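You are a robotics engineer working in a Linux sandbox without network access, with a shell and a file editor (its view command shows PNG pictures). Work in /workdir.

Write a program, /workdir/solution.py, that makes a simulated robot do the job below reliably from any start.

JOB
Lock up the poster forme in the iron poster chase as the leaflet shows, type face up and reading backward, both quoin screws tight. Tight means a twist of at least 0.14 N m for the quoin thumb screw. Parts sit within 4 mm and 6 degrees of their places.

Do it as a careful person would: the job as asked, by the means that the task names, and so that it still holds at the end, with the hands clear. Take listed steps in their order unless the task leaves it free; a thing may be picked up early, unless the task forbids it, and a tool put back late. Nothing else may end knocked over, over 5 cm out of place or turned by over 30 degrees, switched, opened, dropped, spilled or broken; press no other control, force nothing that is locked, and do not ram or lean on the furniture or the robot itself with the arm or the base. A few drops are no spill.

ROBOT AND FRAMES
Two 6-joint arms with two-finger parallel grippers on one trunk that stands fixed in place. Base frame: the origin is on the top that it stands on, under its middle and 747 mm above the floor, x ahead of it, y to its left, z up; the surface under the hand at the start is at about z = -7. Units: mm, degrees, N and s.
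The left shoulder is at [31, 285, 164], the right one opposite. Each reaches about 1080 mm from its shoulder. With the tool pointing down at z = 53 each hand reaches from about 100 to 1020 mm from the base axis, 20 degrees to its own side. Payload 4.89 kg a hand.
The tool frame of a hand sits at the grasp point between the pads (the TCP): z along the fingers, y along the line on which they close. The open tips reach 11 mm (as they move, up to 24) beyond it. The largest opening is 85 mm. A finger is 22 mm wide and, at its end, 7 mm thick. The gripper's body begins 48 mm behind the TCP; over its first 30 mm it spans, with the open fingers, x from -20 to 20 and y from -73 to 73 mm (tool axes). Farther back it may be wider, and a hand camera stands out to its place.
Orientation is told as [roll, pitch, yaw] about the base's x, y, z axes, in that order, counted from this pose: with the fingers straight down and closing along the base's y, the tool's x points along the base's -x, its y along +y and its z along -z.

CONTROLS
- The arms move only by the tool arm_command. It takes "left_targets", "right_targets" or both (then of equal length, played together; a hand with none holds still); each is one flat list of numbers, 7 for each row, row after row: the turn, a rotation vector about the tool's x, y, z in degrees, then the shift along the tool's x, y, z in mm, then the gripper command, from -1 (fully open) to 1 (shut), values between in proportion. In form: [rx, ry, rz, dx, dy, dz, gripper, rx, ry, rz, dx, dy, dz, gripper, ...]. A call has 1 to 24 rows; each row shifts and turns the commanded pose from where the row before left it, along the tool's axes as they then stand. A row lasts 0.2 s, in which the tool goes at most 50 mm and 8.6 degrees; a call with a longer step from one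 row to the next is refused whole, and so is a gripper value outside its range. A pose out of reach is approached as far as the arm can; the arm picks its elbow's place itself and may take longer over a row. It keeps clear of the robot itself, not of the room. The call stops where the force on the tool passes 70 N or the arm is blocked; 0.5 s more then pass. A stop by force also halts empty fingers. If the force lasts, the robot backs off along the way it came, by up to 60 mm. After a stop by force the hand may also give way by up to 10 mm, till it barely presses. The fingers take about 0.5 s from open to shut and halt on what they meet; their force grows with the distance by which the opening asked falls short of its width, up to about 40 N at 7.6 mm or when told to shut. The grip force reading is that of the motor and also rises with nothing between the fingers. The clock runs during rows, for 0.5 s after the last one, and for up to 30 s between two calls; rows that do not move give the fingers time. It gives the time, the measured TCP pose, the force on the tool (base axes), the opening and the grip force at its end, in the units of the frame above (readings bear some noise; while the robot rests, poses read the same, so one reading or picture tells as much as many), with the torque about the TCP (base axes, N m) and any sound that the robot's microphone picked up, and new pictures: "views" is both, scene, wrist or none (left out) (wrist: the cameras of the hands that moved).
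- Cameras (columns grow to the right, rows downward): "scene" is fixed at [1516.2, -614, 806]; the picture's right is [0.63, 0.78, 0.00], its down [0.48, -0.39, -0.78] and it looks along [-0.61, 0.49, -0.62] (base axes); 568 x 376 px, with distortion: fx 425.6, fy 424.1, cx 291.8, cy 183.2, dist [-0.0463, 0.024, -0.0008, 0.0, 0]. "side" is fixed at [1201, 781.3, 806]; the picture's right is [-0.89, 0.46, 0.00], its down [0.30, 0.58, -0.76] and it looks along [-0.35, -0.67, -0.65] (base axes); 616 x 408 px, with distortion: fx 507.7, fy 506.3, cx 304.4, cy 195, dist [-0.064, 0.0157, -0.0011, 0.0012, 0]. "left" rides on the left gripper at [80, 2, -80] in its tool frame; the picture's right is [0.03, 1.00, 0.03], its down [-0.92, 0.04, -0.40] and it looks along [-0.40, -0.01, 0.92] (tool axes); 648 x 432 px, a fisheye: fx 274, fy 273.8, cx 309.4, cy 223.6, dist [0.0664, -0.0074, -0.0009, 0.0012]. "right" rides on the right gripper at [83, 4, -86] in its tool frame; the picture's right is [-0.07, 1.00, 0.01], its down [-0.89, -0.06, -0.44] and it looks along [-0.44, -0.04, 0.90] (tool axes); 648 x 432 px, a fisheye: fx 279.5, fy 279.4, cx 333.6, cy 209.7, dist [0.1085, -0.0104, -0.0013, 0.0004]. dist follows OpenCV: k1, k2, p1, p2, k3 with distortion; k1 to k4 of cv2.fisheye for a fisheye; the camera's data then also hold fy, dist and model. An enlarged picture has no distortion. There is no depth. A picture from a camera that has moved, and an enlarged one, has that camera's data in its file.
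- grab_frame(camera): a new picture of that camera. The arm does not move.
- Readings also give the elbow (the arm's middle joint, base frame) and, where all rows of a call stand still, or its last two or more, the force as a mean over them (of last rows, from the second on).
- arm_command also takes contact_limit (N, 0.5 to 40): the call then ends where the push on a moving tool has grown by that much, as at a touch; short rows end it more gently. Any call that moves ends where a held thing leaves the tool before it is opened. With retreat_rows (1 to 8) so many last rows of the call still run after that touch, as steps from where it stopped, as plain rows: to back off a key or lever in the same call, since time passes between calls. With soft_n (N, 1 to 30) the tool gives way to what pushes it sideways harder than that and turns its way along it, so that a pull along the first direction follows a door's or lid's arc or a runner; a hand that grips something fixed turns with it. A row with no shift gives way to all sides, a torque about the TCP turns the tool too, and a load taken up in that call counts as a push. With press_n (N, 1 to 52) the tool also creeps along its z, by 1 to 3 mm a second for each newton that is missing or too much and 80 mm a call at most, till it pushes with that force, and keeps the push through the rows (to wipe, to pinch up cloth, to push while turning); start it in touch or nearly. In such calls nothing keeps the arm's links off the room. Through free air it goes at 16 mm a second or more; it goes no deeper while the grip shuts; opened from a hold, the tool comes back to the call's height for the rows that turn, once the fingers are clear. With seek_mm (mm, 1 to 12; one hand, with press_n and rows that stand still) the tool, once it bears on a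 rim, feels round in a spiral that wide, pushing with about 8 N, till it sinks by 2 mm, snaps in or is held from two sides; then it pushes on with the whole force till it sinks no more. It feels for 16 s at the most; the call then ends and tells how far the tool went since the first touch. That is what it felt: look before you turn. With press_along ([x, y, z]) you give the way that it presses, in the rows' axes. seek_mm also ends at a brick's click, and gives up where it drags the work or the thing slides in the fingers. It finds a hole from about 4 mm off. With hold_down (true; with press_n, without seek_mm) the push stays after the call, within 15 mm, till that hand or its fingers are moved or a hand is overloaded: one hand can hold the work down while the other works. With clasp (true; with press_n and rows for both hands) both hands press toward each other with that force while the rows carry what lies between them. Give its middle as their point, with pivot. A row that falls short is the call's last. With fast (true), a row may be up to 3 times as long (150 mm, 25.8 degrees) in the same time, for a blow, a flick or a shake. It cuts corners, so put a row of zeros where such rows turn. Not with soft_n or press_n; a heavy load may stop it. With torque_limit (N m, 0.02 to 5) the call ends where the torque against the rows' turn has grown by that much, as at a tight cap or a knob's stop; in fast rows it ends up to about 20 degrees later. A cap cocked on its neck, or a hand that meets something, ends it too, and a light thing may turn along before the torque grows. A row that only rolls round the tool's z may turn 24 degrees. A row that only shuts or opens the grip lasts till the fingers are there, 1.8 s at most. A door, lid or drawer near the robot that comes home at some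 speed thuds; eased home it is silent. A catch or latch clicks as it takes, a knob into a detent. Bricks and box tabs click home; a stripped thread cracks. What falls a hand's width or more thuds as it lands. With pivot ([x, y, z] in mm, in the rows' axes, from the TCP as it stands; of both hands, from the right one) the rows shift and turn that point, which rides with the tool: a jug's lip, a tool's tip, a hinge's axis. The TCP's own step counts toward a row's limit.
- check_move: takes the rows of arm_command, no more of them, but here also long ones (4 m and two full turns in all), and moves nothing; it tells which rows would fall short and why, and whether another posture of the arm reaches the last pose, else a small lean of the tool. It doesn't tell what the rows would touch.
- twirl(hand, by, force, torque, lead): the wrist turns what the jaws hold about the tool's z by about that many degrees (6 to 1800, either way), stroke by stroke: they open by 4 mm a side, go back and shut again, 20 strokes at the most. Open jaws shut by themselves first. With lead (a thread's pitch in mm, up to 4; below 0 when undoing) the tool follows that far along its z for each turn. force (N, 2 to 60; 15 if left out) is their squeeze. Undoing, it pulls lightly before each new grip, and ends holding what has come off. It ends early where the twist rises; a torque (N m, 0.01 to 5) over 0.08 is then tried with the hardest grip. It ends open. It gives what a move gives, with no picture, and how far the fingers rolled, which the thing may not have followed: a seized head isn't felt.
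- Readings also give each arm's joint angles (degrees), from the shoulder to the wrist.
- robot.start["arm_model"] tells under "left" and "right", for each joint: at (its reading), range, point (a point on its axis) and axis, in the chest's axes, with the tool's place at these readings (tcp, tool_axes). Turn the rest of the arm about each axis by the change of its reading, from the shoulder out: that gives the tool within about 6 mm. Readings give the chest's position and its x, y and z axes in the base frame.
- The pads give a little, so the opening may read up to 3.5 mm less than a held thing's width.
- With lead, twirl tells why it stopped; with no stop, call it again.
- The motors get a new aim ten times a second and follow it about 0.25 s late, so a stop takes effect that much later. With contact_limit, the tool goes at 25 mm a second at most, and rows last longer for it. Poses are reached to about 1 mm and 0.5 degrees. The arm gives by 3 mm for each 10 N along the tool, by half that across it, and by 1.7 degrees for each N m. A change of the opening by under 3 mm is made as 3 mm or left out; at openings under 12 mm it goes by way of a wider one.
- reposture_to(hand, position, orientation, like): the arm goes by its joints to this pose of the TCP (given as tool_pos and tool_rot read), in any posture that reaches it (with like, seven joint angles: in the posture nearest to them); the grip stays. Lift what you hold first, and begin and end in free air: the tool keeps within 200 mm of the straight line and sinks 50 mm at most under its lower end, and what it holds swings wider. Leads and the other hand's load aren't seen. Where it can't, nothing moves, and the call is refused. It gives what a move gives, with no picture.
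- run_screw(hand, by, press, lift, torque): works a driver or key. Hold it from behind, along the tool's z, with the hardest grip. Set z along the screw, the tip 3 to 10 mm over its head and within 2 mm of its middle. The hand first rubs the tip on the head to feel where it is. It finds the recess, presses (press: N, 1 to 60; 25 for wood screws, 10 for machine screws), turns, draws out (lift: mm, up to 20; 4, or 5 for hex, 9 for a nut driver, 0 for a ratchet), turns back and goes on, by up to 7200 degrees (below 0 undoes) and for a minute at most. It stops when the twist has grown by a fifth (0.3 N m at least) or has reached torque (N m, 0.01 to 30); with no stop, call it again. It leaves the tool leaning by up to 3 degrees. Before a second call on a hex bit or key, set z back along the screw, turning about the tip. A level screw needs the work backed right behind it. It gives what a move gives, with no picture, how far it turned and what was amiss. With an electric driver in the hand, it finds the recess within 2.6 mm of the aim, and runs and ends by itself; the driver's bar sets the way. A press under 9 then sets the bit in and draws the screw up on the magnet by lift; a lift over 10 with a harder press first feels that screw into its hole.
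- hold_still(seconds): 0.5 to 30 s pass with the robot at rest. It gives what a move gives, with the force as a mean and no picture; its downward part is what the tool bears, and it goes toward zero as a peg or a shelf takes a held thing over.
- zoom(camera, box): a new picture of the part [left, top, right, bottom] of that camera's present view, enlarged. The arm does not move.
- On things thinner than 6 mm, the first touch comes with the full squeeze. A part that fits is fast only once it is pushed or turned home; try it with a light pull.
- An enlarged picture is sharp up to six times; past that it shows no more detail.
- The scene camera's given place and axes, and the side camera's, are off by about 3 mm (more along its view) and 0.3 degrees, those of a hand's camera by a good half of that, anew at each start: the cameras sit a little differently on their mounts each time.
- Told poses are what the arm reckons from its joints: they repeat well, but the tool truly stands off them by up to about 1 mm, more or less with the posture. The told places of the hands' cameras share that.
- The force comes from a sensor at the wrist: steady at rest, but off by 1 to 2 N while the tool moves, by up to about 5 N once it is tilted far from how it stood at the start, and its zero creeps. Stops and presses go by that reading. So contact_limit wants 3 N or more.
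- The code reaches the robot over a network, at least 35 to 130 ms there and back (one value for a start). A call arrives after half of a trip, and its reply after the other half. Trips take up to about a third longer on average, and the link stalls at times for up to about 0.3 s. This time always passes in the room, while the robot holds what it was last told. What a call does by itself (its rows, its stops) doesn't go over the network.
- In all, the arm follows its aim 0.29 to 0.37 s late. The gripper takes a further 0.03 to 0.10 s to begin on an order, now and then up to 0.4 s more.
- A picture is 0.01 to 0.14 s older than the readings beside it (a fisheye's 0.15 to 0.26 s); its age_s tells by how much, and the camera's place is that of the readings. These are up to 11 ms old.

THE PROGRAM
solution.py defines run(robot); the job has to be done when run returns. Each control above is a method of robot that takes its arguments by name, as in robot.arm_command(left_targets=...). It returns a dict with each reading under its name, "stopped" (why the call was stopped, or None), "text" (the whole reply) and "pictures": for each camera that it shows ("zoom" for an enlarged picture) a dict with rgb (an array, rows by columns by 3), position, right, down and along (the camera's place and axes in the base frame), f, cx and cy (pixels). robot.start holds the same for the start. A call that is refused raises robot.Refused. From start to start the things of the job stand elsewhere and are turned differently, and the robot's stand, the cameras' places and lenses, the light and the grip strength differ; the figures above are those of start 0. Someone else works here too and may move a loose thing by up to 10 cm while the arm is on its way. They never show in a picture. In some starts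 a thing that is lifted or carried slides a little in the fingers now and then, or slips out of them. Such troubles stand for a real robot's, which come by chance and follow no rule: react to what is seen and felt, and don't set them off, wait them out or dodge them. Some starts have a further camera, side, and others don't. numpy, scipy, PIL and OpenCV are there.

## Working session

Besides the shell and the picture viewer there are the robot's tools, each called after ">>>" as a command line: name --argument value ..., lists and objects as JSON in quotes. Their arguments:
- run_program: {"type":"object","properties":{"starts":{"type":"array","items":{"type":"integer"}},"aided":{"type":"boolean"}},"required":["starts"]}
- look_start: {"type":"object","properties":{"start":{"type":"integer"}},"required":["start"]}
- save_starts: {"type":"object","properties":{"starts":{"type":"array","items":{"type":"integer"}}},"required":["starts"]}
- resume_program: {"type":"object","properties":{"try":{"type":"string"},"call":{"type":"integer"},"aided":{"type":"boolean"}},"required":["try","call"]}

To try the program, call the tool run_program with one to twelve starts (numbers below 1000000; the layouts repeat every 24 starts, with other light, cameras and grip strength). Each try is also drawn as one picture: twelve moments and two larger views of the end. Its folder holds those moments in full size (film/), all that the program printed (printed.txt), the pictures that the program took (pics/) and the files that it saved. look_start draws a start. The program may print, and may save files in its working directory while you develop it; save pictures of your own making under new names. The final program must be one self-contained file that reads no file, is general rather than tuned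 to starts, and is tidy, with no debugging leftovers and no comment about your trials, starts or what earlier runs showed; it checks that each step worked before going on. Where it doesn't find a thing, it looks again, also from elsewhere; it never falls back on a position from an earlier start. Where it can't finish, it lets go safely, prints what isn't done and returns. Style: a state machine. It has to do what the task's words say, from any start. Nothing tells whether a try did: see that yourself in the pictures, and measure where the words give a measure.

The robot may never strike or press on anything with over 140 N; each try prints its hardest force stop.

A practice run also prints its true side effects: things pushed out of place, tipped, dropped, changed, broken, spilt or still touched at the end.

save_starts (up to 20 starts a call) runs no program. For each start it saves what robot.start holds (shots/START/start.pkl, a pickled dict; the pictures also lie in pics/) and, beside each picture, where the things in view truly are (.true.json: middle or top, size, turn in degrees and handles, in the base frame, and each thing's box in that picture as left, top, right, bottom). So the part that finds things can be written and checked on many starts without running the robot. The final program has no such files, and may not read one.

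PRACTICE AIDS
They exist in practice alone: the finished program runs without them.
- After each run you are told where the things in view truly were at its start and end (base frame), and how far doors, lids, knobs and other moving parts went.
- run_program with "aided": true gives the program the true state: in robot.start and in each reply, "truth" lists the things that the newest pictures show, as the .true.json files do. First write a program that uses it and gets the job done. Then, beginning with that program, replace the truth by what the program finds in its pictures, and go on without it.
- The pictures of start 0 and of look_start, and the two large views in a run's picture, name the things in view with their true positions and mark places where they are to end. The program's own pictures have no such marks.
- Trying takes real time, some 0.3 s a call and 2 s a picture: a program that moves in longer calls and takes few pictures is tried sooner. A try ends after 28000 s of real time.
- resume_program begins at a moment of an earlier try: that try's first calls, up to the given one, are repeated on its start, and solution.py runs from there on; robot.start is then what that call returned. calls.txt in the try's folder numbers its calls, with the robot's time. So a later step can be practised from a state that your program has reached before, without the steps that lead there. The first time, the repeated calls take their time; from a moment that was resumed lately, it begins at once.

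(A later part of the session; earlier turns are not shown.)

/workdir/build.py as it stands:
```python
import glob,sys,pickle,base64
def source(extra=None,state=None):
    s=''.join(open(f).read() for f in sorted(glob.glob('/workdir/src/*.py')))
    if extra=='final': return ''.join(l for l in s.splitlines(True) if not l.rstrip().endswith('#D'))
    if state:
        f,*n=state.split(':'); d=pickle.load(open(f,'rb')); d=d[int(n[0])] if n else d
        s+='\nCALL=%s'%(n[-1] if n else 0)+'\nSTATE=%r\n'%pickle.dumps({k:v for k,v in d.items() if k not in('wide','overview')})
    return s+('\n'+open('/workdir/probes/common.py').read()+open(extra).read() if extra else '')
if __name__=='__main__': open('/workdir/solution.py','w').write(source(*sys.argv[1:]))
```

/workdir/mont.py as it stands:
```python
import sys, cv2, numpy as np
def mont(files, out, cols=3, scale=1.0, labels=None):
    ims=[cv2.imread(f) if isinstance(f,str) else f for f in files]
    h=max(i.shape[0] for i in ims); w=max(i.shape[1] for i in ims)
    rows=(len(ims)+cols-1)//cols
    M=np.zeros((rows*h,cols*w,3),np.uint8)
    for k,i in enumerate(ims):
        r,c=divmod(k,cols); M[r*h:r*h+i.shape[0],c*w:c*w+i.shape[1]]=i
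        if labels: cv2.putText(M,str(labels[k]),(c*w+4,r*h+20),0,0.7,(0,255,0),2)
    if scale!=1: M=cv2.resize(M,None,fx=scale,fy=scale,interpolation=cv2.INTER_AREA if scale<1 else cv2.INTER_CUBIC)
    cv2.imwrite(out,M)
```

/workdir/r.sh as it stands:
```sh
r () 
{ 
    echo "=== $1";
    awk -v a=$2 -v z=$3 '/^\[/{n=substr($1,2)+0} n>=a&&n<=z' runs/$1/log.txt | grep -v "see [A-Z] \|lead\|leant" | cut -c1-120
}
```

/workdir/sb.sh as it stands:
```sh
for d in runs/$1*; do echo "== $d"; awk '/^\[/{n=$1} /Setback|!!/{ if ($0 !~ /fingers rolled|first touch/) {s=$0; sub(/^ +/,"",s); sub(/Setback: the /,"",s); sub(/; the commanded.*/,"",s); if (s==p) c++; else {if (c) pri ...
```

```bash
cd /workdir && bash sb.sh 034
```

```text
== runs/034_start144
[199] right arm has no room where it is to go.
[469] letter N lies the other way round.
[966] !! 978 stopped in row 13 (right hand): the held thing left the tool
[966] quoin has slipped out of the jaws.
[1048] jaws did not shut on the screw. x2
[1077] screw is not where it was.
[1141] !! 1154 stopped in row 6 (left hand): the held thing left the tool
[1141] screw has slipped out of the jaws.
[1166] screw is not where it was.
[1182] screw did not enter its hole.
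[1218] screw is not where it was.
[1233] Setback: there is no room round the screw.
== runs/034_start145
[312] !! 317 the left forearm leant on something, up to 14 N
== runs/034_start146
[663] !! 674 stopped in row 10 (right hand): the held thing left the tool
[663] quoin has slipped out of the jaws.
== runs/034_start147
[145] letter N does not go down into the chase.
[296] !! 312 the right forearm leant on something, up to 22 N
[296] !! 313 the right forearm leant on something, up to 22 N
[296] !! 314 the right forearm leant on something, up to 19 N stopped in row 5 (right hand): the force on the tool changed by as much as was asked
[296] !! 315 the right forearm leant on something, up to 13 N
[296] !! 316 the right forearm leant on something, up to 13 N
[480] !! 490 the right forearm leant on something, up to 13 N
[782] quoin does not go down into the chase.
[909] !! 919 stopped in row 3 (left hand): the held thing left the tool
[909] quoin has slipped out of the jaws.
== runs/034_start148
[857] screw is not where it was. x2
[957] screw does not come tight. x7
[1095] screw is not where it was.
[1173] jaws did not shut on the screw. x3
== runs/034_start149
[0] Setback: a card may be out of sight. x2
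[24] !! 59 the left forearm leant on something, up to 80 N stopped in row 11 (left hand): the arm was blocked (forearm on something outside)
[24] chase was not seen well.
[70] !! 105 the left forearm leant on something, up to 79 N stopped in row 11 (left hand): the arm was blocked (forearm on something outside)
[70] chase was not seen well.
[116] !! 151 the left forearm leant on something, up to 19 N stopped in row 6 (left hand): the arm was blocked (forearm on something outside)
[116] !! 153 the left forearm leant on something, up to 37 N
[116] !! 154 the left forearm leant on something, up to 37 N
[116] chase was not seen well.
[162] !! 197 the left forearm leant on something, up to 81 N stopped in row 11 (left hand): the arm was blocked (forearm on something outside)
[162] chase was not seen well.
[208] !! 243 the left forearm leant on something, up to 81 N stopped in row 11 (left hand): the arm was blocked (forearm on something outside)
[208] chase was not seen well.
[254] !! 289 the left forearm leant on something, up to 81 N stopped in row 11 (left hand): the arm was blocked (forearm on something outside)
[254] chase was not seen well.
[300] !! 335 the left forearm leant on something, up to 80 N stopped in row 11 (left hand): the arm was blocked (forearm on something outside)
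[300] chase was not seen well.
[346] !! 381 the left forearm leant on something, up to 81 N stopped in row 11 (left hand): the arm was blocked (forearm on something outside)
[346] chase was not seen well.
[392] !! 427 the left forearm leant on something, up to 79 N stopped in row 11 (left hand): the arm was blocked (forearm on something outside)
[392] !! 428 the left forearm leant on something, up to 11 N
[392] !! 429 the left forearm leant on something, up to 45 N
[392] !! 430 the left forearm leant on something, up to 47 N
[392] chase was not seen well.
[438] !! 473 the left forearm leant on something, up to 82 N stopped in row 10 (left hand): the arm was blocked (forearm on something outside)
[438] chase was not seen well.
[484] !! 519 the left forearm leant on something, up to 81 N stopped in row 11 (left hand): the arm was blocked (forearm on something outside)
[484] chase was not seen well.
[530] !! 565 the left forearm leant on something, up to 82 N stopped in row 11 (left hand): the arm was blocked (forearm on something outside)
[530] chase was not seen well.
[576] !! 611 the left forearm leant on something, up to 81 N stopped in row 11 (left hand): the arm was blocked (forearm on something outside)
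[576] chase was not seen well.
== runs/034_start155
[222] !! 223 stopped in row 5 (right hand): the held thing left the tool
[222] side stick has slipped out of the jaws.
[229] Setback: there is no room round the side stick.
[994] !! 1006 stopped in row 9 (left hand): the held thing left the tool
[994] screw has slipped out of the jaws.
[1018] Setback: no hand can take the screw. x2
[1045] screw is not where it was.
[1062] Setback: no hand can take the screw.
== runs/034_start158
[675] !! 689 stopped in row 4 (left hand): the held thing left the tool
[675] beech stick has slipped out of the jaws.
[748] side stick has slipped out of the jaws.
[758] !! 759 stopped in row 1 (left hand): the held thing left the tool
[765] !! 774 stopped in row 3 (left hand): the held thing left the tool
[765] side stick has slipped out of the jaws.
== runs/034_start162
[454] jaws did not shut on the side stick. x2
[474] Setback: there is no room round the side stick.
[741] side stick is not where it was.
== runs/034_start164
[418] !! 426 stopped in row 3 (right hand): the held thing left the tool
[418] side stick has slipped out of the jaws.
[905] !! 919 the right forearm leant on something, up to 5 N
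[905] !! 921 the right forearm leant on something, up to 23 N
[905] !! 922 the right forearm leant on something, up to 15 N
[905] !! 923 the right forearm leant on something, up to 15 N
[905] !! 924 the right forearm leant on something, up to 15 N
[905] !! 925 the right forearm leant on something, up to 13 N
[905] !! 926 the right forearm leant on something, up to 11 N
[905] !! 927 the right forearm leant on something, up to 11 N
[905] !! 928 the right forearm leant on something, up to 11 N
[905] !! 929 the right forearm leant on something, up to 9 N
[905] !! 930 the right forearm leant on something, up to 9 N
[905] !! 931 the right forearm leant on something, up to 12 N
[905] !! 932 the right forearm leant on something, up to 12 N
[905] !! 933 the right forearm leant on something, up to 12 N
[905] !! 934 the right forearm leant on something, up to 13 N
[905] !! 935 the right forearm leant on something, up to 13 N
[905] !! 936 the right forearm leant on something, up to 13 N
[905] !! 937 the right forearm leant on something, up to 13 N
[905] !! 938 the right forearm leant on something, up to 11 N
[905] !! 939 the right forearm leant on something, up to 11 N
[905] !! 940 the right forearm leant on something, up to 12 N
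[905] !! 941 the right forearm leant on something, up to 7 N
[905] !! 942 the right forearm leant on something, up to 6 N
[905] !! 943 the right forearm leant on something, up to 6 N
[905] !! 944 the right forearm leant on something, up to 5 N
[905] !! 945 the right forearm leant on something, up to 5 N
[905] !! 946 the right forearm leant on something, up to 5 N
[905] !! 947 the right forearm leant on something, up to 4 N
[905] !! 948 the right forearm leant on something, up to 4 N
[905] !! 949 the right forearm leant on something, up to 4 N
[905] !! 952 the right forearm leant on something, up to 20 N
[905] !! 953 the right forearm leant on something, up to 18 N
[905] !! 954 the right forearm leant on something, up to 18 N
[905] !! 955 the right forearm leant on something, up to 18 N
[905] !! 956 the right forearm leant on something, up to 16 N
[905] !! 957 the right forearm leant on something, up to 16 N
[905] !! 958 the right forearm leant on something, up to 21 N
[905] !! 959 the right forearm leant on something, up to 15 N
[905] !! 960 the right forearm leant on something, up to 15 N
[905] !! 961 the right forearm leant on something, up to 16 N
[905] !! 962 the right forearm leant on something, up to 16 N
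[905] !! 963 the right forearm leant on something, up to 16 N
[905] !! 964 the right forearm leant on something, up to 16 N
[905] !! 965 the right forearm leant on something, up to 18 N
[965] !! 966 the right forearm leant on something, up to 5 N
== runs/034_start165
[514] letter N lies the other way round.
== runs/034_start167
[996] screw does not come tight.
```

```bash
cd /workdir && source r.sh; r 034_start149 0 72; cat src/34_fixtures.py; ls runs/034_start149 runs/034_start149/pics | head -30
```

```text
=== 034_start149
[0] GET_BEARINGS None t 0.0
chase 0.8005827
card 0.72 0.43
card 0.42 0.41
Setback: a card may be out of sight.
[8] RECOVER None t 5.5
[8] GET_BEARINGS None t 5.5
chase 0.79773897
card 0.73 0.48
card 0.42 0.41
Setback: a card may be out of sight.
[16] RECOVER None t 13.7
[16] GET_BEARINGS None t 13.7
chase 0.8025912
card 0.73 0.48
card 0.42 0.40
[24] MEASURE_CHASE None t 23.9
bed right 9.4 [-0.2 -0.2  0.7] 7.5
bed left 30.4 [-0.6 -0.8  0.5] 7.5
calibrated 0.5 0.911 [array([0.3, 1.8, 0. ]), array([-0.3, -1.8, 21. ])]
Setback: the chase was not seen well.
[62] RECOVER None t 96.3
[62] GET_BEARINGS None t 96.3
chase 0.7982442
card 0.74 0.48
card 0.41 0.39
[70] MEASURE_CHASE None t 102.2
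bed right 9.3 [-0.4 -0.2  0.9] 7.8
bed left 30.6 [-0.4 -0.5  0.4] 7.8
calibrated 0.5 0.909 [array([-0.5,  1.1,  0. ]), array([ 0.5, -1.1, 21.3])]
Setback: the chase was not seen well.
# ----------------------------------------------------------------------------
# Finding the chase and the standing cards
# ----------------------------------------------------------------------------
SCALES = np.arange(0.88, 1.13, 0.03)


def find_chase(view, low, high, z, step):
    """The pose, scale and support of the chase in one view; its label tells where the head is."""
    chart, tries = Chart([view], low, high, step), []
    for scale in SCALES:
        shape = CHASE.scaled(scale)
        for pose in chart.search(shape, z, 2, 180):
            pose, growth, support = fit([view], shape, pose, dict(x=1.7 * step, y=1.7 * step, rz=step, scale=0.02))
            tries.append((pose, scale * growth, support))
    pose, scale, support = max(tries, key=last, default=(np.eye(4), 1.0, 0.0))
    label = scale * (Box.standing(40, 8, LOW, LOW).points(3) + Y * (INSIDE[1] + WALL) / 2)
    pose = max(pose, pose @ turn(Z * 180), key=lambda way: view.colours(view.project(carry(way, label))).mean())
    return pose, scale, support


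def calibrate(views, pose, scale, offsets):
    """Fit the chase, at the height that was felt, and the hands' cameras to each other.

    Returns the pose, the scale and the support, and for each arm its camera's
    correction and how far its told poses lie off.
    """
    arms = list(dict.fromkeys(view.arm for view in views))
    lenses = {view.arm: shift(carry(inverse(view.tool), view.eye)) for view in views}
    pose, growth, _ = fit(views, CHASE.scaled(scale), pose, dict(x=6, y=6, rz=1, scale=0.05))
    state = pose, scale * growth, {arm: (np.eye(4), offsets[arm]) for arm in arms}

    def changed(numbers):
        hands = {arm: (lenses[arm] @ shift(own[:3]) @ turn(own[3:6]) @ inverse(lenses[arm]) @ state[2][arm][0],
                       state[2][arm][1] + [*own[6:], 0]) for arm, own in zip(arms, numbers[4:].reshape(-1, 8))}
        return state[0] @ flat(*numbers[:2], 0, numbers[2]), state[1] * (1 + numbers[3]), hands

    def trace(numbers):
        moved, size, hands = changed(numbers)
        return [carry(view.tool @ inverse(view.tool @ hands[view.arm][0]) @ shift(hands[view.arm][1]) @ moved,
                      size * CHASE.points[mask]) for view, mask in zip(views, seen)]

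    shape = CHASE.scaled(state[1]).at(pose)
    seen = [view.sees(shape.points, [box.grown(-0.5) for box in shape.solids]) for view in views]
    spreads = [5, 5, 1, 0.05] + [0.5, 0.5, 0.8, 0.1, 0.1, 0.1, 0.2, 0.2] * len(arms)
    for coarse in (6, 3, 1.5, 1):
        numbers, support = align(views, trace, [shape.tangents[mask] for mask in seen], [], spreads, coarse)
        state = changed(numbers)
    return state[0], state[1], support.mean(), state[2]


def find_cards(views, chase_pose, z):
    """The standing cards behind the chase's head, as placed shapes."""
    region = Box.between([-520, 80, -100], [520, 460, 100]).at(chase_pose)
    corners = region.grown(240).points(1e4)
    chart, cards = Chart(views, corners.min(0), corners.max(0), 8), []

    def refined(pose, scale, play):
        spans = dict(x=play, y=1.5 * play, rz=play / 6, scale=0.012)
        pose, growth, support = fit(views, CARD.scaled(scale), pose, spans, [one.solids[0] for one in cards])
        return pose, scale * growth, support

    def judged(pose, scale):
        """The cameras disagree a little, so each view bears the card out by itself."""
        pose, scale, _ = refined(pose, scale, 3)
        screens, spans = [one.solids[0] for one in cards], dict(x=2, y=2, z=2, rz=0.3)
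        return pose, scale, np.mean([fit([view], CARD.scaled(scale), pose, spans, screens)[2] for view in views])

    while len(cards) < 2:
        feet = [CHASE.solids[-1].at(chase_pose), *(one.solids[1] for one in cards)]
        feet = [foot.grown([-15, -15, 3]) for foot in feet]
        allowed = (region.distance(chart.points(z)) < 0) & chart.outside([foot.grown(30) for foot in feet])
        tries = [refined(pose, scale, 10) for scale in np.arange(0.9, 1.11, 0.025)
                 for pose in chart.search(CARD.scaled(scale), z, 6, allowed=allowed)
                 if not any(CARD.solids[1].grown([-25, -25, 0]).at(pose).meets(foot) for foot in feet)]
        tries = [judged(*refined(pose, scale, 4)[:2]) for pose, scale, _ in sorted(tries, key=last)[-10:]]
        pose, scale, support = max(tries, key=last, default=(None, None, 0.0))
        print('card',f(support,2),f(max([t[2] for t in tries if norm((t[0]-pose)[:3,3])>15],default=0),2))#D
        if support < 0.42:
            break
        cards.append(CARD.scaled(scale).at(pose))
    return cards


runs/034_start149:
calls.txt
calls2.txt
film
film.png
log.txt
pics
printed.txt
solution.py

runs/034_start149/pics:
000_left.json
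000_left.png
000_right.json
000_right.png
000_scene.json
000_scene.png
000_side.json
000_side.png
003_scene.json
003_scene.png
004_side.json
004_side.png
006_right.json
006_right.png
008_left.json
008_left.png
012_scene.json
012_scene.png
013_side.json
```

View /workdir/runs/034_start149/film.png

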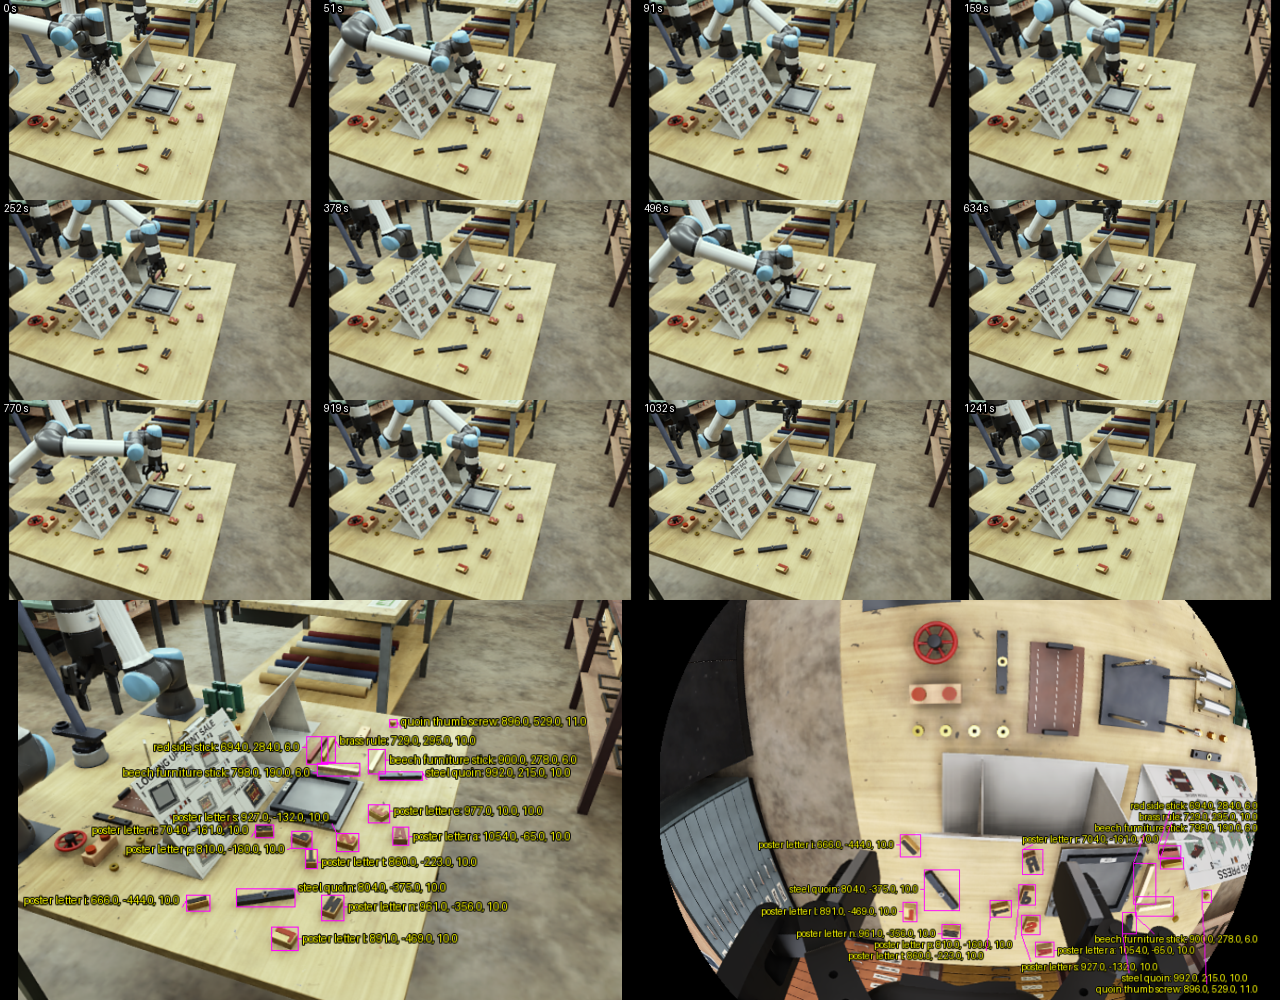

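```bash
cd /workdir && python - <<'EOF'
import cv2,numpy as np
d='runs/034_start149/pics/'
ims=[cv2.resize(cv2.imread(d+n+'.png'),(648,432)) for n in ('003_scene','004_side','006_right','008_left')]
cv2.imwrite('v/a.png',np.vstack([np.hstack(ims[:2]),np.hstack(ims[2:])]))
EOF
cat src/50_rig.py src/32_search.py src/30_views.py; cat off.py
```

```text
# ----------------------------------------------------------------------------
# Both arms and the cameras at the bench: getting about and taking pictures
# ----------------------------------------------------------------------------
def ball_points(centre, radius):
    return centre + radius * np.array([toward(yaw) for yaw in range(0, 360, 30)])


def surroundings(part, pose):
    """What a close picture of a part takes in; a screw's is wider, so that its knurls don't show."""
    box = part.shape.hull.at(pose)
    return np.vstack([box.grown(12).points(1e3), ball_points(box.pose[:3, 3], 130 if part.kind == "screw" else 70)])


class Rig:
    def __init__(self, robot, bench):
        self.robot, self.bench = robot, bench
        readings = dict(robot.start)
        self.arms = [Arm(robot, name, readings) for name in ("right", "left")]
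        self.fixed = [name for name in ("scene", "side") if name in robot.start["pictures"]]

    def other(self, arm):
        return self.arms[arm is self.arms[0]]

    def space(self, arm, without=()):
        """The room that this arm has while the other one is parked."""
        other = self.other(arm)
        return Space(arm.linkage, [TRUNK, *self.bench.tall()], self.bench.low([arm.held, *without]), self.bench.top,
                     other.balls(PARKED))

    def make_sure_of_room(self, arm, poses):
        if self.space(arm).arm_room(arm.linkage.postures(poses), arm.asked).min() < -3:
            raise Setback(f"the {arm.name} arm has no room where it is to go")

    def go(self, arm, pose, opening=None):
        """Take the hand through free air to a pose; the other arm makes way first."""
        arm.asked = arm.asked if opening is None else opening
        self.make_sure_of_room(arm, pose)
        other = self.other(arm)
        if norm((other.posture - PARKED) * EFFORT) > 30:
            self.drive(other, PARKED)
        self.drive(arm, arm.linkage.postures(pose)[0])

    def drive(self, arm, posture):
        """Take an arm to a posture, past the other one as it stands."""
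        other, opening = self.other(arm), max(arm.opening, arm.asked)
        space = replace(self.space(arm), other=other.balls(other.posture))
        routes = (space.route(arm.posture, posture, opening, arm.load, effort) for effort in (1, 2, 3))
        route = next((route for route in routes if route is not None), None)
        if route is None:
            raise Setback(f"the {arm.name} arm has no free way")
        stopped = arm.travel(route)
        if stopped:
            raise Setback(f"the {arm.name} arm was stopped: {stopped}", 4)

    def viewpoints(self, arm, centre, distance, without=()):
        """Poses from which the hand's camera sees a point, and how good each is (lower is better)."""
        out = unit((centre - arm.linkage.shoulder) * [1, 1, 0])
        sight = arm.mount[:3, 3] + distance * unit(Z - 0.2 * X)
        choices = lattice([0, 8, 16, 24, 32, 40, -12, -24, -36], range(0, 360, 15)).reshape(-1, 2)
        poses = np.array([shift(centre) @ turn(np.cross(out, Z) * tilt) @ turn(Z * yaw) @ DOWN @ shift(-sight)
                          for tilt, yaw in choices])
        space, postures, opening = self.space(arm, without), arm.linkage.postures(poses), max(arm.opening, 0)
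        free = space.arm_room(postures, opening) > 12
        free[free] = space.tip_room(poses[free], [*fingers(opening), *arm.load]) > 10
        eyes = (poses @ arm.mount)[:, :3, 3]
        for box in space.tall:
            free &= ~box.grown(12).hides(centre + 15 * Z, eyes) | (box.distance(centre + 15 * Z) < 22)
        slant = np.degrees(np.arccos(unit(eyes - centre)[:, 2]))
        costs = np.abs(choices[:, 0]) / 2 + slant + norm((postures - arm.posture) * EFFORT) / 40 + awkwardness(postures)
        return poses[free], costs[free]

    def zoom(self, camera, whole, points):
        """An enlarged picture of those of the points that lie in the camera's whole view."""
        pixels = whole.project(np.reshape(points, (-1, 3)))
        middle = np.clip((pixels.min(0) + pixels.max(0)) / 2, 25, whole.size - 25)
        half = np.maximum(np.ptp(pixels, axis=0) / 2, 24)
        box = [*np.maximum(middle - half, 0), *np.minimum(middle + half, whole.size - 1)]
        return self.arms[0].call("zoom", camera=camera, box=[int(side) for side in box])["pictures"]["zoom"]

    def look(self, arm, points, at_load=False):
        """An enlarged picture of the points from where the hand is."""
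        arm.play([arm.pose])
        arm.lens.pose = arm.pose @ arm.mount
        view = arm.view(self.zoom(arm.name, arm.lens, points))
        view.screens += [*self.bench.screens(), *(box.grown(2).at(arm.pose) for box in arm.load if not at_load)]
        return view

    def look_around(self, arm):
        """The whole view of a hand's camera."""
        arm.play([arm.pose])
        view = arm.view(arm.call("grab_frame", camera=arm.name)["pictures"][arm.name])
        view.screens += self.bench.screens()
        return view

    def visit(self, centre, radius, distance, arms=None, shun=()):
        """Take a hand over a point for a picture, away from the eyes of the views to shun; None if it can't be."""
        offers = []
        for arm in arms or self.arms:
            for stretch in (1, 1.25, 1.6, 2.1, 2.8, 0.8):
                for pose, cost in zip(*self.viewpoints(arm, centre, stretch * distance)):
                    likeness = sum(max(0, 110 - norm((pose @ arm.mount)[:3, 3] - view.eye)) for view in shun)
                    offers.append((cost + 45 * abs(np.log(stretch)) + likeness, arm, pose))
        if not offers:
            return None
        _, arm, pose = min(offers, key=lambda offer: offer[0])
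        self.go(arm, pose)
        return self.look(arm, ball_points(centre, radius))


def fit(views, shape, pose, spans, screens=(), **spreads):
    """Move the shape onto its edges in the views.

    `spans` tells how far to search for each of x, y, z, rx, ry, rz (the
    shape's own axes) and scale; those named as `spreads` only follow along.
    Returns the pose, the scale and the share of the edges in sight that the
    pictures bear out, which is 0 if too few are in sight.
    """
    solids = [box.at(pose) for box in shape.solids]
    points, facings = carry(pose, shape.points), shape.facings @ pose[:3, :3].T
    seen = [view.sees(points, [*solids, *screens]) & ((facings * (view.eye - points)).sum(1) >= 0) for view in views]
    if np.sum(seen) < 30:
        return pose, 1.0, 0.0

    def placed(numbers):
        named = dict(zip([*spans, *spreads], numbers))
        x, y, z, rx, ry, rz, scale = (named.get(key, 0.0) for key in ("x", "y", "z", "rx", "ry", "rz", "scale"))
        return pose @ shift([x, y, z]) @ turn([rx, ry, rz]), 1 + scale

    def trace(numbers):
        moved, scale = placed(numbers)
        return [carry(moved, scale * shape.points[mask]) for mask in seen]

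    tangents = [shape.tangents[mask] @ pose[:3, :3].T for mask in seen]
    numbers, support = align(views, trace, tangents, list(spans.values()), spreads.values())
    return *placed(numbers), support.sum() / (len(support) + 10)


class Chart:
    """The edges that some views show in a patch of the room, as seen from above."""
    BINS = 12

    def __init__(self, views, low, high, step):
        self.views, self.low, self.step = views, np.array(low[:2], float), step
        self.cells = ((np.array(high[:2]) - self.low) // step).astype(int)
        self.levels = {}

    def points(self, z, split=1):
        grid = lattice(*[np.arange(split * count) / split for count in self.cells])
        return np.insert(self.low + self.step * grid, 2, z, -1)

    def blank(self, table, corners):
        cells = np.int32(np.rint((corners[:, :2] - self.low) / self.step))
        cv2.fillConvexPoly(table, cv2.convexHull(cells[:, ::-1]), 0)

    def outside(self, boxes):
        free = np.ones(self.cells, np.uint8)
        for box in boxes:
            self.blank(free, box.points(1e4))
        return free

    def edges(self, z):
        """For each direction, how clear an edge there is in each cell at this height, from 0 to 100."""
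        if z not in self.levels:
            fine = self.points(z, 2)
            total, weight = np.full((self.BINS, *self.cells), 0.002, np.float32), np.full(self.cells, 0.01)
            for view in self.views:
                seen = view.sees(fine[::2, ::2])
                if seen.any():
                    j, i, columns, rows = cv2.boundingRect(seen.astype(np.uint8))
                    image = view.colours(view.project(fine[2 * i:2 * (i + rows), 2 * j:2 * (j + columns)]))
                    total[:, i:i + rows, j:j + columns] += self.respond(image) * seen[i:i + rows, j:j + columns]
                    weight += seen
            self.levels[z] = (100 * total / weight).astype(np.int16)
        return self.levels[z]

    def respond(self, image):
        image = cv2.GaussianBlur(np.log(image + 40), (0, 0), 0.7)
        dx, dy = np.gradient(image, axis=(0, 1))
        xx, xy, yy = (np.einsum("ijk,ijk->ij", a, b) for a, b in ((dx, dx), (dx, dy), (dy, dy)))
        sharp = cv2.morphologyEx(np.sqrt(xx + yy), cv2.MORPH_TOPHAT, np.ones((7, 7), np.uint8))
        peak = cv2.dilate(sharp, np.ones((3, 3), np.uint8))
        clear = sharp * peak / (peak ** 2 + 0.03 ** 2)
        maps = []
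        for cos, sin, _ in (toward(yaw).tolist() for yaw in np.arange(self.BINS) * 180 / self.BINS):
            share = (sin * sin * xx - 2 * sin * cos * xy + cos * cos * yy) / (xx + yy + 1e-9)
            near = cv2.dilate(clear * cv2.pow(share, 8), np.ones((3, 3), np.uint8))[::2, ::2]
            maps.append(near - 0.7 * cv2.blur(near, (15, 15)))
        return np.array(maps)

    def search(self, shape, z, count, period=360, allowed=True):
        """The likeliest poses of a shape that stands at this height."""
        level = np.flatnonzero(np.abs(shape.tangents[:, 2]) < 0.75)[::3]
        points, directions = shape.points[level], heading(shape.tangents[level])
        rim = int(norm(points[:, :2]).max() / self.step) + 2
        heights = z + 4 * np.rint(points[:, 2] / 4)
        tables = {height: np.pad(self.edges(height), ((0, 0), (rim, rim), (rim, rim))) for height in set(heights)}
        best, yaws = np.zeros(self.cells, np.int16), np.zeros(self.cells, np.float32)
        for yaw in np.linspace(0, period, int(period * rim / 100) + 1, endpoint=False):
            cells = np.rint(carry(turn(Z * yaw), points)[:, :2] / self.step).astype(int) + rim
            bins = np.rint((directions + yaw) * self.BINS / 180).astype(int) % self.BINS
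            score = np.zeros(self.cells, np.int16)
            for (i, j), height, which in zip(cells, heights, bins):
                score += tables[height][which, i:i + self.cells[0], j:j + self.cells[1]]
            yaws[score > best] = yaw
            best = np.maximum(best, score)
        best *= allowed
        poses = []
        while len(poses) < count and best.any():
            i, j = np.unravel_index(best.argmax(), best.shape)
            poses.append(flat(*(self.low + self.step * np.array([i, j])), z, yaws[i, j]))
            self.blank(best, carry(poses[-1], np.clip(shape.hull.points(1e4), [-70, -15, 0], [70, 15, 0])))
            cv2.circle(best, (int(j), int(i)), 4, 0, -1)
        return poses



# ----------------------------------------------------------------------------
# Pictures, and fitting the edges of a shape to them
# ----------------------------------------------------------------------------
class View:
    """A picture with its camera; `screens` are boxes that stand in the way."""

    def __init__(self, picture, screens=()):
        self.picture = picture
        self.rgb = picture["rgb"].astype(np.float32)
        self.size = np.array(self.rgb.shape[1::-1])
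        self.told = np.eye(4)
        self.told[:3] = np.column_stack([picture[key] for key in ("right", "down", "along", "position")])
        self.pose = self.told
        self.arm, self.tool = None, None
        self.screens = list(screens)

    @property
    def eye(self):
        return self.pose[:3, 3]

    def project(self, points):
        lens = self.picture
        x, y, z = np.moveaxis((points - self.eye) @ self.pose[:3, :3], -1, 0)
        if lens.get("model") == "fisheye":
            radius = np.hypot(x, y) + 1e-9
            angle = np.arctan2(radius, z)
            stretch = angle * np.polyval([*lens["dist"][3::-1], 1], angle ** 2) / radius
            x, y = x * stretch, y * stretch
        else:
            x, y = x / np.maximum(z, 1e-3), y / np.maximum(z, 1e-3)
            if "dist" in lens:
                k1, k2, p1, p2 = lens["dist"][:4]
                square = np.minimum(x * x + y * y, 2)
                stretch = 1 + k1 * square + k2 * square ** 2
                x, y = (x * stretch + 2 * p1 * x * y + p2 * (square + 2 * x * x),
                        y * stretch + 2 * p2 * x * y + p1 * (square + 2 * y * y))
        return np.stack([lens["cx"] + lens["f"] * x, lens["cy"] + lens.get("fy", lens["f"]) * y], -1)

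    def frames(self, points, border=3):
        pixels = self.project(points)
        return ((pixels > border) & (pixels < self.size - 1 - border)).all(-1)

    def sees(self, points, screens=()):
        seen = self.frames(points)
        for box in (*self.screens, *screens):
            seen &= ~box.hides(self.eye, points)
        return seen

    def colours(self, pixels):
        grid = np.clip(pixels, -1e4, 1e4).astype(np.float32).reshape(len(pixels), -1, 2)
        found = cv2.remap(self.rgb, grid, None, cv2.INTER_LINEAR, borderMode=cv2.BORDER_REPLICATE)
        return found.reshape(*pixels.shape[:-1], 3)


def edge_profiles(view, pixels, normals, reach):
    """How much of a sharp edge there is at each half pixel along each normal, from 0 to 1."""
    steps = np.arange(-2 * reach - 2, 2 * reach + 3) / 2
    lines = pixels[:, None] + normals[:, None] * steps[:, None]
    along = normals[:, None, ::-1] * [1, -1]
    colour = np.log(sum(view.colours(lines + k * along) for k in (-1, 0, 1)) / 3 + 40)
    change = colour[:, 4:] - colour[:, :-4]
    strength = norm(change - 0.8 * cv2.blur(change, (21, 1)))
    peak = cv2.dilate(strength, np.ones((1, 5), np.uint8)) + 1e-6
    return (strength / peak) ** 2 * peak ** 2 / (peak ** 2 + 0.08 ** 2) * (strength < 1.3 * norm(change))


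def align(views, trace, tangents, spans, spreads=(), coarse=1.0):
    """Find the numbers for which the points `trace(numbers)` lie on the edges of the views.

    The first numbers are searched within their `spans`; further ones are only
    refined, from `coarse` pixels off, and held back by their `spreads`.
    Returns the numbers and each point's support.
    """
    scales = np.array([*spans, *spreads], float)
    numbers = np.zeros(len(scales))

    def pixels_at(values):
        return [view.project(points) for view, points in zip(views, trace(values))]

    pixels = pixels_at(numbers)
    normals = [unit(view.project(points + 0.1 * along) - here)[:, ::-1] * [1, -1]
               for view, points, along, here in zip(views, trace(numbers), tangents, pixels)]
    slopes = np.column_stack([
        ((np.vstack(pixels_at(step)) - np.vstack(pixels)) * np.vstack(normals)).sum(1) / step.sum()
        for step in np.diag(scales / 100)])
    travel = np.abs(slopes[:, :len(spans)]) * spans
    reach = int(min(travel.sum(1).max(), 90) + 6 + 2 * coarse)
    profiles = np.vstack([edge_profiles(view, here, normal, reach)
                          for view, here, normal in zip(views, pixels, normals) if len(here)])
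    offsets = np.arange(-2 * reach, 2 * reach + 1) / 2

    def read(table, moved):
        columns = np.clip(np.rint(2 * (moved + reach)), 0, 4 * reach).astype(np.int32)
        return table.ravel()[columns + np.arange(len(table), dtype=np.int32) * table.shape[1]]

    if len(spans):
        counts = np.clip(np.ceil(travel.max(0) / 1.5), 1, 10).astype(int)
        coarse = max(coarse, 0.5 * (travel.max(0) / counts).max())
        trials = lattice(*[np.linspace(-s, s, 2 * n + 1) for s, n in zip(spans, counts)])
        trials = trials.reshape(-1, len(spans)).astype(np.float32)
        widened = cv2.dilate(profiles, np.ones((1, 2 * int(1.5 * coarse) + 1), np.uint8))
        widened = cv2.GaussianBlur(widened, (0, 1), coarse)
        some = slice(None, None, max(1, len(profiles) // 150))
        moved = trials @ slopes[some, :len(spans)].T.astype(np.float32)
        numbers[:len(spans)] = trials[read(widened[some], moved).sum(1).argmax()]
    for blur in np.geomspace(coarse, 0.7, 14):
        pull = profiles * np.exp(-0.5 * ((offsets - (slopes @ numbers)[:, None]) / blur) ** 2)
        mass = pull.sum(1) + 1e-9
        weighted = slopes.T * (mass / (mass + 1))
        numbers = np.linalg.solve(weighted @ slopes + np.diag(1 / scales ** 2), weighted @ (pull @ offsets / mass))
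    return numbers, read(cv2.dilate(profiles, np.ones((1, 3), np.uint8)), slopes @ numbers)

from dev import *
import build,time,sys,os; exec(build.source())
SC=dict(zip(range(24),[1.035,1.046,1.026,0.985,1.053,0.961,0.968,0.946,0.961,0.922,1.063,0.972,1.026,0.998,0.993,0.979,0.956,1.058,0.937,0.979,0.972,0.922,0.946,1.015]))
def unpack(d):
    v=View({**d['picture'],'rgb':cv2.imdecode(d['picture']['rgb'],1)},[Box(*b) for b in d['screens']]); v.tool=d['tool']
    if 'pose' in d: v.pose=d['pose']
    return v
GS=[0,1,2,4,5,7,9,10,12,16,17,20,21]
def gathered(s): return {k:[unpack(d) for d in L] for k,L in pickle.load(open(glob.glob(f'/workdir/runs/01[45]_start{s}/views.pkl')[0],'rb')).items()}
def f(x,n=2): return ' '.join(f'{v:.{n}f}' for v in np.ravel(x))
def corrected(s):
    G=gathered(s); T,k,H=pickle.load(open('/workdir/ch.pkl','rb'))[s]; d=start(s)
    M={h:inverse(G[h][0].tool)@G[h][0].told for h in H}
    for L in G.values():
        for v in L:
            if v.tool is not None:
                h=min(M,key=lambda h:np.abs(M[h]-inverse(v.tool)@v.told).sum()); v.arm=h
                v.pose=shift(-H[h][1])@v.tool@H[h][0]@inverse(v.tool)@v.told
    return G,T,k,T[2,3]-12*k
def kind_of(n): return n[-1].upper() if 'letter' in n else {'beech furniture stick':'beech stick','brass rule':'rule','red side stick':'side stick','steel quoin':'quoin','quoin thumb screw':'screw'}[n]
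def tpose(t,top): return flat(*t['centre'][:2],top,t['yaw'])
def cards_of(s): return [Box(*b) for c in pickle.load(open('/workdir/cards.pkl','rb'))[s] for b in c if c[1][0][1,3]>-400 and c[1][0][0,3]<900]
class Fake:
    class Refused(Exception): pass
    def __init__(s,d): s.start=d
def world(s,d=None):
    d=d or pickle.load(open('/workdir/worlds.pkl','rb'))[s]; job=Job(Fake(start(LAY[s%24]))); b=job.bench
    b.chase,b.scale=d['chase'],d['scale']; b.cards=[Shape([Box(*x) for x in s],e) for s,e in d['cards']]
    b.cards=b.cards[:2]; b.lay_out()
    for p,(k,q) in zip(b.parts,d['parts']): p.pose=q
    b.extent=d.get('extent',b.extent); b.note_extent()
    for p,h,q,s in zip(b.parts,d.get('home',[]),d.get('places',[]),d.get('seen',[])): p.home,p.place,p.last_seen=h,q,s
    return job
def dumps(run,want=lambda d:True):
    o=open(glob.glob(f'/workdir/runs/{run}*/dump.pkl')[0],'rb'); L=[]
    while True:
        try: d=pickle.load(o)
        except EOFError: return
        if want(d): yield (d[0],d[1],unpack(d[2]),*d[3:])
def snap(run,n=None):
    S=pickle.load(open(glob.glob(f'/workdir/runs/{run}*/S.pkl')[0],'rb')); return S[n or max(S)]
def reachmap(job,arm,pts,tilts=(0,15,30,45,-25)):
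    sp=job.rig.space(arm); sp.low=[]; ok=np.zeros(len(pts),bool); az=heading(pts-arm.linkage.shoulder)
    F=np.array([flat(*p,a) for p,a in zip(pts,az)])
    for t in tilts: ok|=sp.arm_room(arm.linkage.postures(F@bite(30,2.5,-t)),50)>6
    return ok
def plot(job,mark=(),extra=(),S=2.6,reach=True):
    b=job.bench; px=lambda P:np.int32((np.array(P)[...,[1,0]]-[-780,250 if b.chase[0,3]>600 else -100])/S); im=np.full((int(950/S),int(1560/S),3),255,'u1')
    pts=lattice(np.arange(-100,1200,15.),np.arange(-780,780,15.),[b.top]).reshape(-1,3)
    for k,a in enumerate(job.rig.arms*reach):
        for p in px(pts[reachmap(job,a,pts)]): im[max(p[1]-3,0):max(p[1]+3,0),max(p[0]-3,0):p[0]+3,2*k]=215
    def box(x,c): cv2.polylines(im,[cv2.convexHull(px(x.points(1e4)))],True,c,1,cv2.LINE_AA)
    for x in b.fixtures()+b.tall(): box(x,(120,120,120))
    for p in b.lying():
        c=(0,0,255) if p in mark else (0,0,0); box(p.hull,c); cv2.putText(im,p.kind[:2] if len(p.kind)>1 else p.kind,tuple(px(p.middle)+[-4,4]),0,.35,c,1)
    for x,c in extra: box(x,c)
    return im
```

View /workdir/v/a.png

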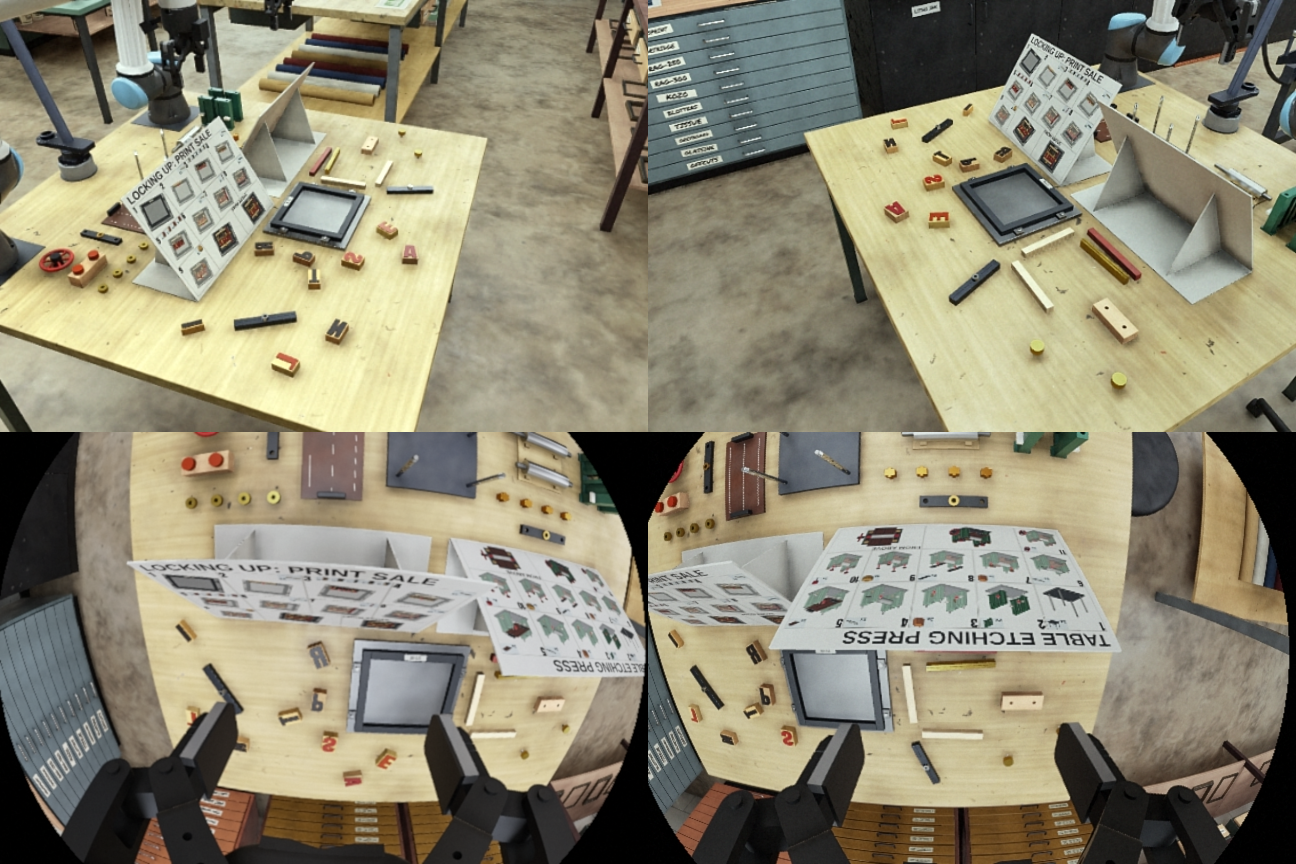

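```bash
cd /workdir && export OMP_NUM_THREADS=1 OPENBLAS_NUM_THREADS=1 && cat dev.py | head -40; grep -n "def view" -A14 src/45_arm.py; cat runs/034_start149/pics/006_right.json; ls runs | tr '\n' ' '; for d in runs/034*; do echo $d $(grep "^card" $d/log.txt | head -4 | tr '\n' ' '); done
```

```text
import json,glob,pickle,numpy as np,cv2
from mont import mont
def load(png):
    c=json.load(open(png[:-4]+'.json'))
    for k in ('position','right','down','along','dist'):
        if k in c: c[k]=np.array(c[k],float)
    c['rgb']=cv2.imread(png)[...,::-1].copy(); return c
def proj(c,P):
    d=np.asarray(P,float)-c['position']; x,y,z=d@c['right'],d@c['down'],d@c['along']
    fy=c.get('fy',c['f']); k=c.get('dist')
    if c.get('model')=='fisheye':
        r=np.hypot(x,y)+1e-9; th=np.arctan2(r,z); td=th*(1+k[0]*th**2+k[1]*th**4+k[2]*th**6+k[3]*th**8); a,b=td*x/r,td*y/r
    else:
        a,b=x/z,y/z
        if k is not None:
            r2=a*a+b*b; m=1+k[0]*r2+k[1]*r2*r2
            a,b=a*m+2*k[2]*a*b+k[3]*(r2+2*a*a), b*m+k[2]*(r2+2*b*b)+2*k[3]*a*b
    return np.stack([c['cx']+c['f']*a,c['cy']+fy*b],-1)
def ortho(c,x0,y0,z,half,res,yaw=0):
    g=np.arange(-half,half,res); A,B=np.meshgrid(g,g,indexing='ij'); t=np.radians(yaw)
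    X=x0+A*np.cos(t)-B*np.sin(t); Y=y0+A*np.sin(t)+B*np.cos(t)
    uv=proj(c,np.stack([X,Y,0*X+z],-1)).astype('f4')
    return cv2.remap(c['rgb'][...,::-1].copy(),uv[...,0],uv[...,1],cv2.INTER_CUBIC)
def ray(c,uv):
    uv=np.asarray(uv,float).reshape(-1,1,2)
    K=np.array([[c['f'],0,c['cx']],[0,c.get('fy',c['f']),c['cy']],[0,0,1.]])
    if c.get('model')=='fisheye': n=cv2.fisheye.undistortPoints(uv,K,c['dist'][:4])
    else: n=cv2.undistortPoints(uv,K,c.get('dist'))
    n=n.reshape(-1,2); d=n[:,:1]*c['right']+n[:,1:]*c['down']+c['along']
    return d/np.linalg.norm(d,axis=1,keepdims=True)
def onz(c,uv,z):
    d=ray(c,uv); return c['position']+d*((z-c['position'][2])/d[:,2:])
def tri(*obs):
    A=np.zeros((3,3));b=np.zeros(3)
    for c,uv in obs:
        d=ray(c,uv)[0];M=np.eye(3)-np.outer(d,d);A+=M;b+=M@c['position']
    return np.linalg.solve(A,b)
np.set_printoptions(precision=1,suppress=True,linewidth=200)
LAY={i:i for i in range(24)}; LAY[15]=63; LAY[19]=43
def truth(start):
115:    def view(self, picture):
116-        view = View(picture, self.screens())
117-        view.arm, view.tool = self, shift(self.offset) @ self.pose
118-        self.correct(view)
119-        return view
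120-
121-    def correct(self, view):
122-        view.pose = shift(-self.offset) @ view.tool @ self.correction @ inverse(view.tool) @ view.told
123-
124-    def screens(self):
125-        """The parts of the gripper that stand in its camera's view."""
126-        opening = max(self.opening, 0)
127-        links = [Box.between([-21, side * (opening / 2 - 1), tip_reach(opening) - 34], [21, side * 78, -110])
128-                 for side in (-1, 1)]
129-        boxes = [*(box.grown(1.5) for box in fingers(opening)), *links, Box.between([-36, -50, -48], [36, 50, -150])]
{"position": [467.8, -125.1, 515.6], "right": [-0.022, 0.997, -0.0748], "down": [0.9249, 0.0487, 0.3769], "along": [0.3794, -0.0608, -0.9233], "f": 283.3, "cx": 320.6, "cy": 210.8, "fy": 283.1, "dist": [0.0667, -0.0349, -0.0057, 0.0015], "model": "fisheye", "age_s": 0.202}003_start5 004_start5 005_start5 006_start5 007_start5 009_start5 010_start5 011_start1 011_start63 012_start5 013_start5 014_start5 015_start0 015_start1 015_start10 015_start12 015_start16 015_start17 015_start2 015_start20 015_start21 015_start4 015_start7 015_start9 016_start11 016_start13 016_start14 016_start18 016_start22 016_start23 016_start3 016_start43 016_start6 016_start63 016_start8 016_start9 017_start9 018_start9 019_start10 019_start63 020_start63 021_start63 022_start63 023_start63 024_start63 025_start1 025_start3 025_start6 025_start9 026_start72 026_start74 026_start75 026_start76 026_start77 026_start78 026_start79 026_start80 026_start83 026_start84 026_start85 026_start86 027_start106 027_start111 027_start112 027_start113 027_start114 027_start115 027_start116 027_start117 027_start118 027_start119 027_start96 027_start99 028_start99 029_start120 029_start125 029_start126 029_start127 029_start128 029_start131 029_start133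 029_start134 029_start136 029_start141 029_start142 029_start143 030_start120 031_start120 032_start120 033_start120 034_start144 034_start145 034_start146 034_start147 034_start148 034_start149 034_start155 034_start158 034_start162 034_start164 034_start165 034_start167 runs/034_start144 card 0.77 0.71 card 0.74 0.56 card 0.78 0.70 card 0.75 0.56
runs/034_start145 card 0.74 0.71 card 0.76 0.62 card 0.73 0.69 card 0.70 0.61
runs/034_start146 card 0.80 0.79 card 0.83 0.56 card 0.81 0.79 card 0.83 0.57
runs/034_start147 card 0.80 0.74 card 0.77 0.63 card 0.82 0.79 card 0.82 0.63
runs/034_start148 card 0.79 0.78 card 0.82 0.55 card 0.80 0.79 card 0.84 0.59
runs/034_start149 card 0.72 0.43 card 0.42 0.41 card 0.73 0.48 card 0.42 0.41
runs/034_start155 card 0.85 0.84 card 0.88 0.62 card 0.84 0.84 card 0.86 0.62
runs/034_start158 card 0.74 0.74 card 0.81 0.55 card 0.74 0.74 card 0.80 0.55
runs/034_start162 card 0.66 0.65 card 0.71 0.62 card 0.74 0.63 card 0.71 0.51
runs/034_start164 card 0.80 0.77 card 0.81 0.56 card 0.80 0.75 card 0.78 0.59
runs/034_start165 card 0.79 0.78 card 0.82 0.59 card 0.79 0.79 card 0.83 0.61
runs/034_start167 card 0.78 0.73 card 0.79 0.57 card 0.80 0.75 card 0.80 0.58
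```

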